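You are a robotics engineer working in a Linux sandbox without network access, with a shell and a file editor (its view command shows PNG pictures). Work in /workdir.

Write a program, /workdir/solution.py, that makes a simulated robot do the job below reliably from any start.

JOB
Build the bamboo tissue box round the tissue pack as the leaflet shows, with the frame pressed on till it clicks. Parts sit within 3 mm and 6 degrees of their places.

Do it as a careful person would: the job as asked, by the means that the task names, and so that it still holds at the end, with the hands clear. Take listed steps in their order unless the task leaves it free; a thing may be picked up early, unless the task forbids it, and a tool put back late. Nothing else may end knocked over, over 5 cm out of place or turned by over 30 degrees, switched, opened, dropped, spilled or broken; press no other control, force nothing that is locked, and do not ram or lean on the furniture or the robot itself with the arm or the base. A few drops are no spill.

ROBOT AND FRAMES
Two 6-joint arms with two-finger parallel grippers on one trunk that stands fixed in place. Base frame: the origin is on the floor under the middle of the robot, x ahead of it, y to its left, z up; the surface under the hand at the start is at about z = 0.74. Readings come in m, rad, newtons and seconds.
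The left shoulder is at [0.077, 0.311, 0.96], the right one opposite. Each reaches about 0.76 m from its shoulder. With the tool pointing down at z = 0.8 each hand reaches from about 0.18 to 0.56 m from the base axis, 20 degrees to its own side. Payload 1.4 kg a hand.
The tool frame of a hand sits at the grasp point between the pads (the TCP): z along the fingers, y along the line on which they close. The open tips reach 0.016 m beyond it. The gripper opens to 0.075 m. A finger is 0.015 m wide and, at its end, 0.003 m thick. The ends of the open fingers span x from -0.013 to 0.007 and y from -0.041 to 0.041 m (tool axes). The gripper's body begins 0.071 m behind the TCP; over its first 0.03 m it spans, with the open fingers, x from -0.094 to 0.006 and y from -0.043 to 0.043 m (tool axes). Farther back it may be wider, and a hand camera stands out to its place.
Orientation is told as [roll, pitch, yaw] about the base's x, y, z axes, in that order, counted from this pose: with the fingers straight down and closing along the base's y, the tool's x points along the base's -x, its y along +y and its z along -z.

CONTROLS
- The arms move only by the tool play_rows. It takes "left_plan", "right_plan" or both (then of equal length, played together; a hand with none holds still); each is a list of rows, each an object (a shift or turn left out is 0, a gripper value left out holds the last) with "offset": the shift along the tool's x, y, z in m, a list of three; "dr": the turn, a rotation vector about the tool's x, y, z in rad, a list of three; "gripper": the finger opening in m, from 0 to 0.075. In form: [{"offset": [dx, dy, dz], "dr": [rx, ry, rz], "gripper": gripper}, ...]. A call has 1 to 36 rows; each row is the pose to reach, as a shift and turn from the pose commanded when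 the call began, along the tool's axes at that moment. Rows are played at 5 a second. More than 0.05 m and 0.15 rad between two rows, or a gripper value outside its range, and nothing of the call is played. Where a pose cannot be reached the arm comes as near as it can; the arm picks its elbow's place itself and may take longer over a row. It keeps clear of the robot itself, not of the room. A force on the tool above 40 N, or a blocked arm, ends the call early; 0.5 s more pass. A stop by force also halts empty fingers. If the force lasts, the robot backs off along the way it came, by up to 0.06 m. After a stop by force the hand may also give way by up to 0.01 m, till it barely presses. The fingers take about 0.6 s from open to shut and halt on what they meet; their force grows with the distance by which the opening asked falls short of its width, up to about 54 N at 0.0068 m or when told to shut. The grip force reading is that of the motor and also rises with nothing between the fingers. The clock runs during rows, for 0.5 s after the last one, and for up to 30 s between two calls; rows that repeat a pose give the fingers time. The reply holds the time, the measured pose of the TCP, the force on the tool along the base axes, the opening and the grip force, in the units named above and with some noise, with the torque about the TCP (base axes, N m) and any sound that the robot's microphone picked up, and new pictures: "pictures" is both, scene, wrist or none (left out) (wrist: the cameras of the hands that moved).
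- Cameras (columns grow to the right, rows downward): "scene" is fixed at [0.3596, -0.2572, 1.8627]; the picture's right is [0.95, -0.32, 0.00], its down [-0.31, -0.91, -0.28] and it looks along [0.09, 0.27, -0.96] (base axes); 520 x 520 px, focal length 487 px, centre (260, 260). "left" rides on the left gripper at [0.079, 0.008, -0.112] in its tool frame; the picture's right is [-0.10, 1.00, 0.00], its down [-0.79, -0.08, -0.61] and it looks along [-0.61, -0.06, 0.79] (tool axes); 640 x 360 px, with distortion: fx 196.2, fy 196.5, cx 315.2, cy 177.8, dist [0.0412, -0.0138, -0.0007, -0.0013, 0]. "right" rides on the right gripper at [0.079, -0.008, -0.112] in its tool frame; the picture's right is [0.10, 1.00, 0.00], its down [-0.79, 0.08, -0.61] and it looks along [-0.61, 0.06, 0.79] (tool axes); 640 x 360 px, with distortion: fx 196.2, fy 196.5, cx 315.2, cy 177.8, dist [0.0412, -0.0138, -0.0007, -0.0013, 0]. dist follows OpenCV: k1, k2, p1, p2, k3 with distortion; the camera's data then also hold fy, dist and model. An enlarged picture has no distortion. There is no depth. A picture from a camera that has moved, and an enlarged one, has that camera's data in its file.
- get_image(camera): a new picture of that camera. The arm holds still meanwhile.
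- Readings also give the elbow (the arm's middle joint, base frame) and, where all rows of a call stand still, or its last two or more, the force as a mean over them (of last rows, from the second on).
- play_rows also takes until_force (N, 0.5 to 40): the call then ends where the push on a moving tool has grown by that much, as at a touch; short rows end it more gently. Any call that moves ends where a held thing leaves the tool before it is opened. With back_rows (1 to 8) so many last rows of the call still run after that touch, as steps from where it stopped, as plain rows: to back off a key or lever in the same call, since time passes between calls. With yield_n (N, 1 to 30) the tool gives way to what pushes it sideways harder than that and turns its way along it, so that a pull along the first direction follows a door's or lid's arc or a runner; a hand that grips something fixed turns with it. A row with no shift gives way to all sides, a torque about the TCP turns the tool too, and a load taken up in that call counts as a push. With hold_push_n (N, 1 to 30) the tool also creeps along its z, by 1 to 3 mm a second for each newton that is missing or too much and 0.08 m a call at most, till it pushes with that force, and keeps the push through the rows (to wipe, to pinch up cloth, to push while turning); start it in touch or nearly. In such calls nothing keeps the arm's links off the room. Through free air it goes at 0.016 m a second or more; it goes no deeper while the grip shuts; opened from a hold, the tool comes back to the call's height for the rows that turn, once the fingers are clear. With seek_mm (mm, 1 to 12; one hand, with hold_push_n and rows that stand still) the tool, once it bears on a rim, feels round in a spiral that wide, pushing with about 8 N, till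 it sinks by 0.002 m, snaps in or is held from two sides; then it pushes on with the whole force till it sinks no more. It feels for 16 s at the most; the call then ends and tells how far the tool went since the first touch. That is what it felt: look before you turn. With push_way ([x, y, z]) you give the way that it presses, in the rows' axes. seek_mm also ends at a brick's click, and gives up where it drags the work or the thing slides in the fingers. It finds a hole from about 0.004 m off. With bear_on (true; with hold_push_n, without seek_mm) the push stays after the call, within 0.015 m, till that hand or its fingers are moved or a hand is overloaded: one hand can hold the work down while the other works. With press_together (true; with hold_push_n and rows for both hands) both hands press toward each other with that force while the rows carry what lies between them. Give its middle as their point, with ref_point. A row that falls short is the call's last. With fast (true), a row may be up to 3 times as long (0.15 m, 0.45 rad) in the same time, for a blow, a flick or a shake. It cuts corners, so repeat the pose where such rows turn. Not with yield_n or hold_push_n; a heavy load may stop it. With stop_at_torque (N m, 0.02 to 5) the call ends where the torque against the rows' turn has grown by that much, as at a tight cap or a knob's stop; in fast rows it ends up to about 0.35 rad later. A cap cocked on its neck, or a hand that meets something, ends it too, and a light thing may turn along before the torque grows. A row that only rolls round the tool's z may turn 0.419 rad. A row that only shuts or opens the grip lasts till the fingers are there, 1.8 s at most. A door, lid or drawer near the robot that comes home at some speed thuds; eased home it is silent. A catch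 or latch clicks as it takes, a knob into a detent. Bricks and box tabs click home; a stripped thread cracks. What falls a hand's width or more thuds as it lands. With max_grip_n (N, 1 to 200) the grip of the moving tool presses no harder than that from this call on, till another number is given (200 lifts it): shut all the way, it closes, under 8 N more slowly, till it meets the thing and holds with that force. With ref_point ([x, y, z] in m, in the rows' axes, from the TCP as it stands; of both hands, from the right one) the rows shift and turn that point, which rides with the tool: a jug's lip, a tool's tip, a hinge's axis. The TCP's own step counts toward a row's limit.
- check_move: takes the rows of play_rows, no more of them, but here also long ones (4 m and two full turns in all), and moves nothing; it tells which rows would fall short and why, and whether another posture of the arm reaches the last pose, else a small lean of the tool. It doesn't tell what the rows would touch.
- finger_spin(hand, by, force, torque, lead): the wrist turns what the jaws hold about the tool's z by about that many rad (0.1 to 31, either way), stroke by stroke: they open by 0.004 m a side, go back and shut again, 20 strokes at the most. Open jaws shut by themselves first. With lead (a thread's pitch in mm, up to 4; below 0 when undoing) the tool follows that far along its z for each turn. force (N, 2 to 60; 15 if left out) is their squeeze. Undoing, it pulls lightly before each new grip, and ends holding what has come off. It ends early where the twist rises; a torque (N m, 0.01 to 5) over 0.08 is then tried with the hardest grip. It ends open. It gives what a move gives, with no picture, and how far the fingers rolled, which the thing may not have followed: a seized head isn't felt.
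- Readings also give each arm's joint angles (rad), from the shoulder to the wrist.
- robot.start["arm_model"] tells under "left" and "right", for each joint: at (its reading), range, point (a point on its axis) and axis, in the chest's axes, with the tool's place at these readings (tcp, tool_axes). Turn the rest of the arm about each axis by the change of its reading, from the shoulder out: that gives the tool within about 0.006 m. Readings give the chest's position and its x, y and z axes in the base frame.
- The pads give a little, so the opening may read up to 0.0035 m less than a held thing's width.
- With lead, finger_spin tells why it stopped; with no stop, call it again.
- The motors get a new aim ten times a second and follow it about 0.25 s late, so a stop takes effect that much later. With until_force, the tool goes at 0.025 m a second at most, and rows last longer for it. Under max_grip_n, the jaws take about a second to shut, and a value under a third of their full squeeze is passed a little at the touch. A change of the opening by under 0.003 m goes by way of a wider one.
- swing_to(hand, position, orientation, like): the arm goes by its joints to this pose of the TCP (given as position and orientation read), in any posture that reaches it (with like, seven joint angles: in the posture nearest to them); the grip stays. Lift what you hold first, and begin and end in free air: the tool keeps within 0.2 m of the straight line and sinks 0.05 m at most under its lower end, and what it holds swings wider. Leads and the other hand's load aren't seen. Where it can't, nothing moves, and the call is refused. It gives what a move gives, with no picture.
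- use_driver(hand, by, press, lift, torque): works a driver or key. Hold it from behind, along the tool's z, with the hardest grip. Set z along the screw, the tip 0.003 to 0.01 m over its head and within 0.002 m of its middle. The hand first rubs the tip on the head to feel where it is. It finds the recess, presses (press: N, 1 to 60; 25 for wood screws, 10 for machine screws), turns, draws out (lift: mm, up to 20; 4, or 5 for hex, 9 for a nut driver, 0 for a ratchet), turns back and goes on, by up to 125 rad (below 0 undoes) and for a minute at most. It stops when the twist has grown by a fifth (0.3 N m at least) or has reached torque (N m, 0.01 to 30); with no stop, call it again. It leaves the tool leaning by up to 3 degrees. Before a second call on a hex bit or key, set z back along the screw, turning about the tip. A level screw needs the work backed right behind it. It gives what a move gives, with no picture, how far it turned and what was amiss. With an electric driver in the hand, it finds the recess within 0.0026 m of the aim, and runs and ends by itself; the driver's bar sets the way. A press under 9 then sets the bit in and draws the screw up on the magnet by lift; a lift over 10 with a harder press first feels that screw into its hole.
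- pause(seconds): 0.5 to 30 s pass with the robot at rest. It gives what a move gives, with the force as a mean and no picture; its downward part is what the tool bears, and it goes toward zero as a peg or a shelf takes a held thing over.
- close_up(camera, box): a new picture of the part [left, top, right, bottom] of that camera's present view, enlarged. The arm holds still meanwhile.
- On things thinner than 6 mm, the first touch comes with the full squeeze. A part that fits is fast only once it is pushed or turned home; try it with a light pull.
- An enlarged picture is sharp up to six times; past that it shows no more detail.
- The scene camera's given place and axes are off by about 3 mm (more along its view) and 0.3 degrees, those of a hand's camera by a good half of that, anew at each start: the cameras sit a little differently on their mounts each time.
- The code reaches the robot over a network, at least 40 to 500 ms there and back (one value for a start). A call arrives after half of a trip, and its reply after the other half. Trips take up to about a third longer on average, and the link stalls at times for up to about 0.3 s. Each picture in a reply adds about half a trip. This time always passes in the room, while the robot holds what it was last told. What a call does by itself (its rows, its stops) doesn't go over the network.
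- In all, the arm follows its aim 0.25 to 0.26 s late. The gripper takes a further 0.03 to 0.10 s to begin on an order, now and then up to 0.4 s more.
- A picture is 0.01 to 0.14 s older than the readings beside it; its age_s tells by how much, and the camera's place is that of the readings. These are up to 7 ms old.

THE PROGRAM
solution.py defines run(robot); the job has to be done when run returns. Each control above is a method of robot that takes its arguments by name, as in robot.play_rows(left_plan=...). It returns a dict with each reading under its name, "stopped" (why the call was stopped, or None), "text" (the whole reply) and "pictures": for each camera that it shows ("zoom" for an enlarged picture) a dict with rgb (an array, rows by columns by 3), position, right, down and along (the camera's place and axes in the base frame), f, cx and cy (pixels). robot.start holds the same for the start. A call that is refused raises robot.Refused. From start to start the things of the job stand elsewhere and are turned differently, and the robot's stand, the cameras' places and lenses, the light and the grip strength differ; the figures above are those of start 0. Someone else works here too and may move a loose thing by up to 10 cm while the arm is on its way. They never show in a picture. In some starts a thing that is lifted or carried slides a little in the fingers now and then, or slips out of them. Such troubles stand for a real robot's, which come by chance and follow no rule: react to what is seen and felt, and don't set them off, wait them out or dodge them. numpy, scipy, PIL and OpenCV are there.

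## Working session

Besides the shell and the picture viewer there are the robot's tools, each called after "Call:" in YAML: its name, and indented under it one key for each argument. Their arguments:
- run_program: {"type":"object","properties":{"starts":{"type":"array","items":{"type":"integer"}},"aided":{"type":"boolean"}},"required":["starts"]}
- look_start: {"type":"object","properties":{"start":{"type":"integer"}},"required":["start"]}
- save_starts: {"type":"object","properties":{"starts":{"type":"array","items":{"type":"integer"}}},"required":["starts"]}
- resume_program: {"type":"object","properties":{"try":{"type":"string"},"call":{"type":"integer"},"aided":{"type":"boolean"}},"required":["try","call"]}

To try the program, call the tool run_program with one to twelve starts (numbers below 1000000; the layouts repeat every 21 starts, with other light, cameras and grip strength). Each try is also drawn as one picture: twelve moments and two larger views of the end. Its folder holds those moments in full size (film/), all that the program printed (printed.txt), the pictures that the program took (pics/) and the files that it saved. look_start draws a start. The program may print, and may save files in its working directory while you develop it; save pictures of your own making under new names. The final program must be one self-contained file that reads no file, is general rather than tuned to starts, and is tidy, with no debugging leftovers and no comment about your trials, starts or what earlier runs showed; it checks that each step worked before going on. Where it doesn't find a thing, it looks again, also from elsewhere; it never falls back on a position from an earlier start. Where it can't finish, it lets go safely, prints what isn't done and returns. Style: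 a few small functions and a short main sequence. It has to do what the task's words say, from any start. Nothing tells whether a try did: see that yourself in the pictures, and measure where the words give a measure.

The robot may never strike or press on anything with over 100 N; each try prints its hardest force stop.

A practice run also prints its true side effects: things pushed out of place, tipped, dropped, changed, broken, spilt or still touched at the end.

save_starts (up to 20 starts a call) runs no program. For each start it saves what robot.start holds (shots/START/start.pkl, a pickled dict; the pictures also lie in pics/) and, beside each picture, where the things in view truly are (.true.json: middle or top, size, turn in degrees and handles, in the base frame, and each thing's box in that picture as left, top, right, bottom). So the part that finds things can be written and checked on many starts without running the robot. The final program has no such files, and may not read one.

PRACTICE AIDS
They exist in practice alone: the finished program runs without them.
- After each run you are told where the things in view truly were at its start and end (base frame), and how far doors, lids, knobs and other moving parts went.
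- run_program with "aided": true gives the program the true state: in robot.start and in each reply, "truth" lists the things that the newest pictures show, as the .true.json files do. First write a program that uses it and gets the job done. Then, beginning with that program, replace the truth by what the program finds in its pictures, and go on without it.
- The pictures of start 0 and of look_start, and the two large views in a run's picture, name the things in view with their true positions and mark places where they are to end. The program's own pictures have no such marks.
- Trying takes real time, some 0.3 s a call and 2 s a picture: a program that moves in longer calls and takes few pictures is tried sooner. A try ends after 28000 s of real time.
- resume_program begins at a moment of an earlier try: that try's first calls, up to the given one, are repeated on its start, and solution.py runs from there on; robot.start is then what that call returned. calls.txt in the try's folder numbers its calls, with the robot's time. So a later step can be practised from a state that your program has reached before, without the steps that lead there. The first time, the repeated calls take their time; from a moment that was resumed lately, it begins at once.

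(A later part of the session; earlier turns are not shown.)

Call:
run_program:
  starts: [70,57,37,71,42,22,44,24,46,30,31,75]
  aided: true

```text
start 70: the program ran to its end; ended at 1084 s after 525 calls; force stops 0; side effects: none; picture: runs/023_start70/film.png
truly, at the start (base frame, m): floor board middle [0.396, 0.004, 0.751], turned -155.0 degrees; grooved post middle [0.444, 0.332, 0.794], turned -75.0 degrees; grooved post middle [0.458, 0.279, 0.794], turned 15.0 degrees; grooved post middle [0.473, 0.226, 0.794], turned 15.0 degrees; grooved post middle [0.487, 0.173, 0.794], turned 105.0 degrees; short panel middle [0.457, -0.237, 0.783], turned -70.0 degrees; short panel middle [0.496, -0.222, 0.783], turned -70.0 degrees; long panel middle [0.536, -0.208, 0.783], turned -70.0 degrees; long panel middle [0.575, -0.193, 0.783], turned -70.0 degrees; tissue pack middle [0.604, -0.031, 0.765], turned 96.0 degrees; press plate middle [0.72, 0.333, 0.745], turned -80.0 degrees; slotted lid middle [0.755, 0.088, 0.747], turned -57.0 degrees; box frame middle [0.753, -0.174, 0.746], turned 88.0 degrees; post stand middle [0.466, 0.252, 0.749], turned -75.0 degrees; panel rack middle [0.516, -0.215, 0.75], turned -70.0 degrees
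truly, at the end (base frame, m): floor board middle [0.301, 0.002, 0.751], turned -135.0 degrees; grooved post middle [0.381, 0.012, 0.792], turned -44.0 degrees; grooved post middle [0.312, 0.082, 0.792], turned 45.0 degrees; grooved post middle [0.221, -0.009, 0.792], turned 135.0 degrees; short panel middle [0.256, -0.043, 0.793], turned 135.0 degrees; short panel middle [0.346, 0.048, 0.793], turned 135.0 degrees; long panel middle [0.336, -0.033, 0.793], turned -135.0 degrees; long panel middle [0.267, 0.036, 0.793], turned -135.0 degrees; tissue pack middle [0.301, 0.002, 0.781], turned 45.0 degrees; press plate middle [0.301, 0.002, 0.811], turned 45.0 degrees; slotted lid middle [0.302, 0.002, 0.844], turned -135.0 degrees; box frame middle [0.301, 0.002, 0.837], turned -135.0 degrees

start 57: the program ran to its end; ended at 1155 s after 525 calls; force stops 0; side effects: none; picture: runs/023_start57/film.png
truly, at the start (base frame, m): floor board middle [0.478, -0.103, 0.751], turned -151.0 degrees; grooved post middle [0.52, 0.195, 0.794], turned -78.0 degrees; grooved post middle [0.532, 0.141, 0.794], turned 12.0 degrees; grooved post middle [0.544, 0.087, 0.794], turned 12.0 degrees; grooved post middle [0.556, 0.034, 0.794], turned 102.0 degrees; short panel middle [0.394, -0.307, 0.783], turned -79.0 degrees; short panel middle [0.436, -0.298, 0.783], turned -79.0 degrees; long panel middle [0.477, -0.29, 0.783], turned -79.0 degrees; long panel middle [0.518, -0.282, 0.783], turned -79.0 degrees; tissue pack middle [0.678, -0.037, 0.765], turned 49.0 degrees; press plate middle [0.278, 0.019, 0.745], turned -54.0 degrees; slotted lid middle [0.752, 0.171, 0.747], turned -106.0 degrees; box frame middle [0.43, -0.457, 0.746], turned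 177.0 degrees; panel rack middle [0.456, -0.294, 0.75], turned -79.0 degrees; post stand middle [0.538, 0.114, 0.749], turned -78.0 degrees
truly, at the end (base frame, m): floor board middle [0.304, 0.006, 0.751], turned -135.0 degrees; grooved post middle [0.293, -0.074, 0.792], turned -135.0 degrees; grooved post middle [0.383, 0.017, 0.792], turned -45.0 degrees; grooved post middle [0.315, 0.086, 0.793], turned 45.0 degrees; grooved post middle [0.224, -0.005, 0.793], turned 135.0 degrees; short panel middle [0.259, -0.039, 0.793], turned 135.0 degrees; short panel middle [0.349, 0.052, 0.793], turned 135.0 degrees; long panel middle [0.338, -0.028, 0.793], turned 45.0 degrees; long panel middle [0.269, 0.041, 0.793], turned 45.0 degrees; tissue pack middle [0.304, 0.006, 0.781], turned 45.0 degrees; press plate middle [0.303, 0.006, 0.811], turned 45.0 degrees; slotted lid middle [0.304, 0.006, 0.844], turned -135.0 degrees; box frame middle [0.304, 0.006, 0.837], turned -135.0 degrees

start 37: the program ran to its end; ended at 997 s after 565 calls; force stops 0; side effects: none; picture: runs/023_start37/film.png
truly, at the start (base frame, m): floor board middle [0.581, 0.128, 0.751], turned 157.0 degrees; grooved post middle [0.463, 0.452, 0.794], turned -99.0 degrees; grooved post middle [0.455, 0.398, 0.794], turned -9.0 degrees; grooved post middle [0.447, 0.344, 0.794], turned -9.0 degrees; grooved post middle [0.439, 0.289, 0.794], turned 81.0 degrees; short panel middle [0.463, -0.08, 0.783], turned -91.0 degrees; short panel middle [0.505, -0.081, 0.783], turned -91.0 degrees; long panel middle [0.547, -0.081, 0.783], turned -91.0 degrees; long panel middle [0.589, -0.082, 0.783], turned -91.0 degrees; tissue pack middle [0.415, 0.186, 0.765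], turned -85.0 degrees; press plate middle [0.711, 0.362, 0.745], turned 24.0 degrees; slotted lid middle [0.76, 0.052, 0.747], turned 97.0 degrees; box frame middle [0.567, -0.287, 0.746], turned 94.0 degrees; panel rack middle [0.526, -0.081, 0.75], turned -91.0 degrees; post stand middle [0.451, 0.371, 0.749], turned -99.0 degrees
truly, at the end (base frame, m): floor board middle [0.304, 0.0, 0.751], turned -135.0 degrees; grooved post middle [0.224, -0.01, 0.792], turned 135.0 degrees; grooved post middle [0.315, 0.08, 0.792], turned 45.0 degrees; grooved post middle [0.384, 0.011, 0.792], turned -45.0 degrees; grooved post middle [0.293, -0.08, 0.792], turned -135.0 degrees; short panel middle [0.259, -0.044, 0.793], turned 135.0 degrees; short panel middle [0.349, 0.045, 0.793], turned 135.0 degrees; long panel middle [0.339, -0.034, 0.793], turned -135.0 degrees; long panel middle [0.27, 0.035, 0.793], turned -135.0 degrees; tissue pack middle [0.304, 0.0, 0.781], turned 45.0 degrees; press plate middle [0.304, 0.0, 0.811], turned 45.0 degrees; slotted lid middle [0.305, 0.0, 0.844], turned -135.0 degrees; box frame middle [0.304, 0.0, 0.837], turned 45.0 degrees

start 71: the program ran to its end; ended at 1077 s after 493 calls; force stops 0; side effects: none; picture: runs/023_start71/film.png
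truly, at the start (base frame, m): floor board middle [0.734, 0.1, 0.751], turned 27.0 degrees; grooved post middle [0.496, 0.303, 0.794], turned -97.0 degrees; grooved post middle [0.49, 0.248, 0.794], turned -7.0 degrees; grooved post middle [0.483, 0.193, 0.794], turned -7.0 degrees; grooved post middle [0.476, 0.139, 0.794], turned 83.0 degrees; short panel middle [0.492, -0.158, 0.783], turned -110.0 degrees; short panel middle [0.531, -0.172, 0.783], turned -110.0 degrees; long panel middle [0.571, -0.187, 0.783], turned -110.0 degrees; long panel middle [0.61, -0.201, 0.783], turned -110.0 degrees; tissue pack middle [0.576, 0.363, 0.765], turned -95.0 degrees; press plate middle [0.374, -0.01, 0.745], turned 161.0 degrees; slotted lid middle [0.751, -0.166, 0.747], turned -26.0 degrees; box frame middle [0.449, -0.389, 0.746], turned -109.0 degrees; post stand middle [0.486, 0.221, 0.749], turned -97.0 degrees
truly, at the end (base frame, m): floor board middle [0.304, 0.008, 0.751], turned 45.0 degrees; grooved post middle [0.225, -0.003, 0.792], turned 134.0 degrees; grooved post middle [0.314, 0.088, 0.792], turned 45.0 degrees; grooved post middle [0.384, 0.02, 0.792], turned -45.0 degrees; grooved post middle [0.294, -0.072, 0.792], turned -134.0 degrees; short panel middle [0.259, -0.038, 0.793], turned 136.0 degrees; short panel middle [0.349, 0.053, 0.793], turned 136.0 degrees; long panel middle [0.339, -0.026, 0.793], turned -135.0 degrees; long panel middle [0.27, 0.042, 0.793], turned -134.0 degrees; tissue pack middle [0.304, 0.007, 0.781], turned -134.0 degrees; press plate middle [0.305, 0.008, 0.811], turned -135.0 degrees; slotted lid middle [0.305, 0.007, 0.844], turned 46.0 degrees; box frame middle [0.304, 0.008, 0.837], turned -134.0 degrees

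start 42: the program ran to its end; ended at 535 s after 172 calls; force stops 0; side effects: none; picture: runs/023_start42/film.png
truly, at the start (base frame, m): floor board middle [0.537, 0.045, 0.751], turned 155.0 degrees; grooved post middle [0.408, 0.348, 0.794], turned -77.0 degrees; grooved post middle [0.421, 0.294, 0.794], turned 13.0 degrees; grooved post middle [0.434, 0.241, 0.794], turned 13.0 degrees; grooved post middle [0.446, 0.187, 0.794], turned 103.0 degrees; short panel middle [0.464, -0.153, 0.783], turned -115.0 degrees; short panel middle [0.503, -0.17, 0.783], turned -115.0 degrees; long panel middle [0.541, -0.188, 0.783], turned -115.0 degrees; long panel middle [0.579, -0.205, 0.783], turned -115.0 degrees; tissue pack middle [0.717, 0.124, 0.765], turned 113.0 degrees; press plate middle [0.554, 0.342, 0.745], turned -4.0 degrees; slotted lid middle [0.758, -0.108, 0.747], turned 142.0 degrees; box frame middle [0.564, -0.369, 0.746], turned 174.0 degrees; panel rack middle [0.522, -0.179, 0.75], turned -115.0 degrees; post stand middle [0.427, 0.268, 0.749], turned -77.0 degrees
truly, at the end (base frame, m): floor board middle [0.299, -0.001, 0.751], turned 45.0 degrees; grooved post middle [0.409, 0.348, 0.794], turned -76.0 degrees; grooved post middle [0.421, 0.294, 0.794], turned 13.0 degrees; grooved post middle [0.434, 0.241, 0.794], turned 13.0 degrees; grooved post middle [0.446, 0.187, 0.794], turned 103.0 degrees; short panel middle [0.464, -0.153, 0.783], turned -115.0 degrees; short panel middle [0.503, -0.17, 0.783], turned -115.0 degrees; long panel middle [0.541, -0.188, 0.783], turned -115.0 degrees; long panel middle [0.579, -0.205, 0.783], turned -115.0 degrees; tissue pack middle [0.299, 0.0, 0.781], turned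 -135.0 degrees; press plate middle [0.554, 0.342, 0.745], turned -4.0 degrees; slotted lid middle [0.758, -0.108, 0.747], turned 142.0 degrees; box frame middle [0.564, -0.369, 0.746], turned 174.0 degrees

start 22: the program ran to its end; ended at 1087 s after 560 calls; force stops 0; side effects: none; picture: runs/023_start22/film.png
truly, at the start (base frame, m): floor board middle [0.604, -0.033, 0.751], turned 111.0 degrees; grooved post middle [0.478, 0.292, 0.794], turned -102.0 degrees; grooved post middle [0.466, 0.238, 0.794], turned -12.0 degrees; grooved post middle [0.455, 0.184, 0.794], turned -12.0 degrees; grooved post middle [0.443, 0.13, 0.794], turned 78.0 degrees; short panel middle [0.412, -0.225, 0.783], turned -88.0 degrees; short panel middle [0.454, -0.224, 0.783], turned -88.0 degrees; long panel middle [0.496, -0.222, 0.783], turned -88.0 degrees; long panel middle [0.538, -0.22, 0.783], turned -88.0 degrees; tissue pack middle [0.737, -0.093, 0.765], turned 89.0 degrees; press plate middle [0.749, 0.349, 0.745], turned -169.0 degrees; slotted lid middle [0.708, 0.226, 0.747], turned 93.0 degrees; box frame middle [0.583, -0.405, 0.746], turned -85.0 degrees; post stand middle [0.461, 0.211, 0.749], turned -102.0 degrees; panel rack middle [0.475, -0.223, 0.75], turned -88.0 degrees
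truly, at the end (base frame, m): floor board middle [0.306, -0.006, 0.751], turned -135.0 degrees; grooved post middle [0.226, -0.017, 0.792], turned 135.0 degrees; grooved post middle [0.317, 0.074, 0.792], turned 45.0 degrees; grooved post middle [0.386, 0.004, 0.792], turned -45.0 degrees; grooved post middle [0.295, -0.086, 0.792], turned -136.0 degrees; short panel middle [0.26, -0.051, 0.793], turned 135.0 degrees; short panel middle [0.351, 0.038, 0.793], turned 135.0 degrees; long panel middle [0.34, -0.041, 0.793], turned 45.0 degrees; long panel middle [0.271, 0.028, 0.793], turned 45.0 degrees; tissue pack middle [0.307, -0.007, 0.781], turned 45.0 degrees; press plate middle [0.305, -0.007, 0.811], turned -135.0 degrees; slotted lid middle [0.306, -0.006, 0.844], turned -135.0 degrees; box frame middle [0.306, -0.006, 0.837], turned -135.0 degrees

start 44: the program ran to its end; ended at 998 s after 490 calls; force stops 0; side effects: none; picture: runs/023_start44/film.png
truly, at the start (base frame, m): floor board middle [0.474, -0.057, 0.751], turned 163.0 degrees; grooved post middle [0.599, 0.261, 0.794], turned -126.0 degrees; grooved post middle [0.567, 0.217, 0.794], turned -36.0 degrees; grooved post middle [0.534, 0.172, 0.794], turned -36.0 degrees; grooved post middle [0.502, 0.127, 0.794], turned 54.0 degrees; short panel middle [0.401, -0.255, 0.783], turned -76.0 degrees; short panel middle [0.441, -0.245, 0.783], turned -76.0 degrees; long panel middle [0.482, -0.235, 0.783], turned -76.0 degrees; long panel middle [0.523, -0.225, 0.783], turned -76.0 degrees; tissue pack middle [0.678, -0.143, 0.765], turned 47.0 degrees; press plate middle [0.711, 0.251, 0.745], turned 101.0 degrees; slotted lid middle [0.759, 0.066, 0.747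], turned -88.0 degrees; box frame middle [0.575, -0.442, 0.746], turned -40.0 degrees; panel rack middle [0.462, -0.24, 0.75], turned -76.0 degrees; post stand middle [0.55, 0.194, 0.749], turned -126.0 degrees
truly, at the end (base frame, m): floor board middle [0.303, 0.002, 0.751], turned -135.0 degrees; grooved post middle [0.223, -0.008, 0.792], turned 135.0 degrees; grooved post middle [0.314, 0.082, 0.792], turned 45.0 degrees; grooved post middle [0.292, -0.078, 0.792], turned -135.0 degrees; short panel middle [0.258, -0.043, 0.793], turned 135.0 degrees; short panel middle [0.348, 0.047, 0.793], turned 135.0 degrees; long panel middle [0.337, -0.032, 0.793], turned 45.0 degrees; long panel middle [0.269, 0.037, 0.793], turned 45.0 degrees; tissue pack middle [0.301, 0.001, 0.781], turned 45.0 degrees; press plate middle [0.303, 0.002, 0.811], turned -135.0 degrees; slotted lid middle [0.303, 0.001, 0.844], turned 45.0 degrees; box frame middle [0.303, 0.002, 0.837], turned 45.0 degrees

start 24: the program ran to its end; ended at 925 s after 449 calls; force stops 0; side effects: none; picture: runs/023_start24/film.png
truly, at the start (base frame, m): floor board middle [0.401, 0.035, 0.751], turned 2.0 degrees; grooved post middle [0.443, 0.337, 0.794], turned -124.0 degrees; grooved post middle [0.413, 0.291, 0.794], turned -34.0 degrees; grooved post middle [0.382, 0.245, 0.794], turned -34.0 degrees; grooved post middle [0.352, 0.199, 0.794], turned 56.0 degrees; short panel middle [0.476, -0.187, 0.783], turned -98.0 degrees; short panel middle [0.517, -0.193, 0.783], turned -98.0 degrees; long panel middle [0.559, -0.199, 0.783], turned -98.0 degrees; long panel middle [0.6, -0.205, 0.783], turned -98.0 degrees; tissue pack middle [0.615, 0.457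, 0.765], turned 98.0 degrees; press plate middle [0.586, 0.324, 0.745], turned 4.0 degrees; slotted lid middle [0.694, 0.028, 0.747], turned -40.0 degrees; box frame middle [0.527, -0.429, 0.746], turned 5.0 degrees; post stand middle [0.397, 0.268, 0.749], turned -124.0 degrees; panel rack middle [0.538, -0.196, 0.75], turned -98.0 degrees
truly, at the end (base frame, m): floor board middle [0.303, 0.001, 0.751], turned 45.0 degrees; grooved post middle [0.313, 0.081, 0.792], turned 44.0 degrees; grooved post middle [0.382, 0.011, 0.792], turned -45.0 degrees; grooved post middle [0.292, -0.079, 0.792], turned -135.0 degrees; short panel middle [0.257, -0.045, 0.793], turned 135.0 degrees; short panel middle [0.348, 0.046, 0.793], turned 135.0 degrees; long panel middle [0.336, -0.034, 0.793], turned -135.0 degrees; long panel middle [0.267, 0.035, 0.793], turned -135.0 degrees; tissue pack middle [0.302, -0.001, 0.781], turned -135.0 degrees; press plate middle [0.302, 0.001, 0.811], turned 45.0 degrees; slotted lid middle [0.303, 0.001, 0.844], turned -135.0 degrees; box frame middle [0.303, 0.001, 0.837], turned 45.0 degrees

start 46: the program ran to its end; ended at 930 s after 511 calls; force stops 0; side effects: none; picture: runs/023_start46/film.png
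truly, at the start (base frame, m): floor board middle [0.432, 0.122, 0.751], turned -53.0 degrees; grooved post middle [0.524, 0.435, 0.794], turned -84.0 degrees; grooved post middle [0.53, 0.38, 0.794], turned 6.0 degrees; grooved post middle [0.536, 0.325, 0.794], turned 6.0 degrees; grooved post middle [0.542, 0.271, 0.794], turned 96.0 degrees; short panel middle [0.558, -0.085, 0.783], turned -115.0 degrees; short panel middle [0.596, -0.103, 0.783], turned -115.0 degrees; long panel middle [0.634, -0.121, 0.783], turned -115.0 degrees; long panel middle [0.672, -0.138, 0.783], turned -115.0 degrees; tissue pack middle [0.394, 0.316, 0.765], turned -4.0 degrees; press plate middle [0.709, 0.483, 0.745], turned 139.0 degrees; slotted lid middle [0.631, 0.074, 0.747], turned -107.0 degrees; box frame middle [0.504, -0.316, 0.746], turned -98.0 degrees; post stand middle [0.533, 0.353, 0.749], turned -84.0 degrees
truly, at the end (base frame, m): floor board middle [0.3, 0.01, 0.751], turned 45.0 degrees; grooved post middle [0.29, -0.07, 0.792], turned -135.0 degrees; grooved post middle [0.38, 0.021, 0.792], turned -45.0 degrees; grooved post middle [0.31, 0.09, 0.792], turned 46.0 degrees; grooved post middle [0.22, -0.002, 0.792], turned 135.0 degrees; short panel middle [0.255, -0.036, 0.793], turned -45.0 degrees; short panel middle [0.344, 0.055, 0.793], turned -45.0 degrees; long panel middle [0.334, -0.025, 0.793], turned -134.0 degrees; long panel middle [0.265, 0.044, 0.793], turned -134.0 degrees; tissue pack middle [0.301, 0.01, 0.781], turned 45.0 degrees; press plate middle [0.3, 0.009, 0.811], turned -135.0 degrees; slotted lid middle [0.299, 0.01, 0.844], turned -135.0 degrees; box frame middle [0.3, 0.01, 0.837], turned -135.0 degrees

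start 30: the program ran to its end; ended at 970 s after 480 calls; force stops 0; side effects: none; picture: runs/023_start30/film.png
truly, at the start (base frame, m): floor board middle [0.519, 0.055, 0.751], turned -9.0 degrees; grooved post middle [0.391, 0.372, 0.794], turned -108.0 degrees; grooved post middle [0.373, 0.32, 0.794], turned -18.0 degrees; grooved post middle [0.356, 0.268, 0.794], turned -18.0 degrees; grooved post middle [0.339, 0.215, 0.794], turned 72.0 degrees; short panel middle [0.469, -0.148, 0.783], turned -93.0 degrees; short panel middle [0.511, -0.15, 0.783], turned -93.0 degrees; long panel middle [0.553, -0.152, 0.783], turned -93.0 degrees; long panel middle [0.595, -0.155, 0.783], turned -93.0 degrees; tissue pack middle [0.704, 0.236, 0.765], turned -89.0 degrees; press plate middle [0.669, 0.443, 0.745], turned 174.0 degrees; slotted lid middle [0.566, 0.249, 0.747], turned 65.0 degrees; box frame middle [0.486, -0.352, 0.746], turned -141.0 degrees; post stand middle [0.365, 0.294, 0.749], turned -108.0 degrees
truly, at the end (base frame, m): floor board middle [0.299, -0.006, 0.751], turned 45.0 degrees; grooved post middle [0.219, -0.017, 0.792], turned 134.0 degrees; grooved post middle [0.31, 0.074, 0.792], turned 46.0 degrees; grooved post middle [0.379, 0.004, 0.792], turned -46.0 degrees; grooved post middle [0.288, -0.086, 0.792], turned -135.0 degrees; short panel middle [0.253, -0.051, 0.793], turned 135.0 degrees; short panel middle [0.345, 0.039, 0.793], turned 135.0 degrees; long panel middle [0.334, -0.041, 0.793], turned 45.0 degrees; long panel middle [0.265, 0.028, 0.793], turned -135.0 degrees; tissue pack middle [0.298, -0.007, 0.781], turned 45.0 degrees; press plate middle [0.3, -0.006, 0.811], turned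 45.0 degrees; slotted lid middle [0.299, -0.006, 0.844], turned 45.0 degrees; box frame middle [0.299, -0.006, 0.837], turned -135.0 degrees

start 31: the program ran to its end; ended at 894 s after 446 calls; force stops 0; side effects: none; picture: runs/023_start31/film.png
truly, at the start (base frame, m): floor board middle [0.36, 0.062, 0.751], turned -177.0 degrees; grooved post middle [0.37, 0.327, 0.794], turned -65.0 degrees; grooved post middle [0.393, 0.277, 0.794], turned 25.0 degrees; grooved post middle [0.416, 0.227, 0.794], turned 25.0 degrees; grooved post middle [0.439, 0.177, 0.794], turned 115.0 degrees; short panel middle [0.452, -0.095, 0.783], turned -90.0 degrees; short panel middle [0.494, -0.095, 0.783], turned -90.0 degrees; long panel middle [0.536, -0.095, 0.783], turned -90.0 degrees; long panel middle [0.578, -0.095, 0.783], turned -90.0 degrees; tissue pack middle [0.6, 0.29, 0.765], turned -84.0 degrees; press plate middle [0.643, 0.446, 0.745], turned 46.0 degrees; slotted lid middle [0.552, 0.065, 0.747], turned -105.0 degrees; box frame middle [0.486, -0.279, 0.746], turned 83.0 degrees; panel rack middle [0.515, -0.095, 0.75], turned -90.0 degrees; post stand middle [0.405, 0.252, 0.749], turned -65.0 degrees
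truly, at the end (base frame, m): floor board middle [0.3, 0.003, 0.751], turned -134.0 degrees; grooved post middle [0.29, -0.077, 0.792], turned -135.0 degrees; grooved post middle [0.38, 0.014, 0.792], turned -44.0 degrees; grooved post middle [0.31, 0.083, 0.792], turned 46.0 degrees; grooved post middle [0.22, -0.009, 0.792], turned 135.0 degrees; short panel middle [0.255, -0.043, 0.793], turned 135.0 degrees; short panel middle [0.345, 0.048, 0.793], turned 136.0 degrees; long panel middle [0.335, -0.032, 0.793], turned -135.0 degrees; long panel middle [0.266, 0.037, 0.793], turned -135.0 degrees; tissue pack middle [0.299, 0.002, 0.781], turned 46.0 degrees; press plate middle [0.3, 0.003, 0.811], turned -135.0 degrees; slotted lid middle [0.299, 0.003, 0.844], turned -134.0 degrees; box frame middle [0.3, 0.003, 0.837], turned 46.0 degrees

start 75: the program ran to its end; ended at 877 s after 470 calls; force stops 0; side effects: none; picture: runs/023_start75/film.png
truly, at the start (base frame, m): floor board middle [0.322, -0.024, 0.751], turned 163.0 degrees; grooved post middle [0.49, 0.313, 0.794], turned -75.0 degrees; grooved post middle [0.504, 0.26, 0.794], turned 15.0 degrees; grooved post middle [0.518, 0.206, 0.794], turned 15.0 degrees; grooved post middle [0.532, 0.153, 0.794], turned 105.0 degrees; short panel middle [0.488, -0.199, 0.783], turned -88.0 degrees; short panel middle [0.53, -0.197, 0.783], turned -88.0 degrees; long panel middle [0.572, -0.195, 0.783], turned -88.0 degrees; long panel middle [0.614, -0.194, 0.783], turned -88.0 degrees; tissue pack middle [0.665, 0.329, 0.765], turned 145.0 degrees; press plate middle [0.503, 0.452, 0.745], turned 81.0 degrees; slotted lid middle [0.621, 0.013, 0.747], turned -101.0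 degrees; box frame middle [0.614, -0.364, 0.746], turned -84.0 degrees; post stand middle [0.511, 0.233, 0.749], turned -75.0 degrees
truly, at the end (base frame, m): floor board middle [0.298, 0.002, 0.751], turned -135.0 degrees; grooved post middle [0.288, -0.078, 0.792], turned -135.0 degrees; short panel middle [0.253, -0.044, 0.793], turned 135.0 degrees; short panel middle [0.343, 0.047, 0.793], turned 135.0 degrees; long panel middle [0.333, -0.033, 0.793], turned 45.0 degrees; long panel middle [0.264, 0.037, 0.793], turned 45.0 degrees; tissue pack middle [0.3, 0.003, 0.781], turned 45.0 degrees; press plate middle [0.298, 0.001, 0.811], turned 45.0 degrees; slotted lid middle [0.298, 0.002, 0.844], turned -135.0 degrees; box frame middle [0.298, 0.002, 0.837], turned -135.0 degrees
```

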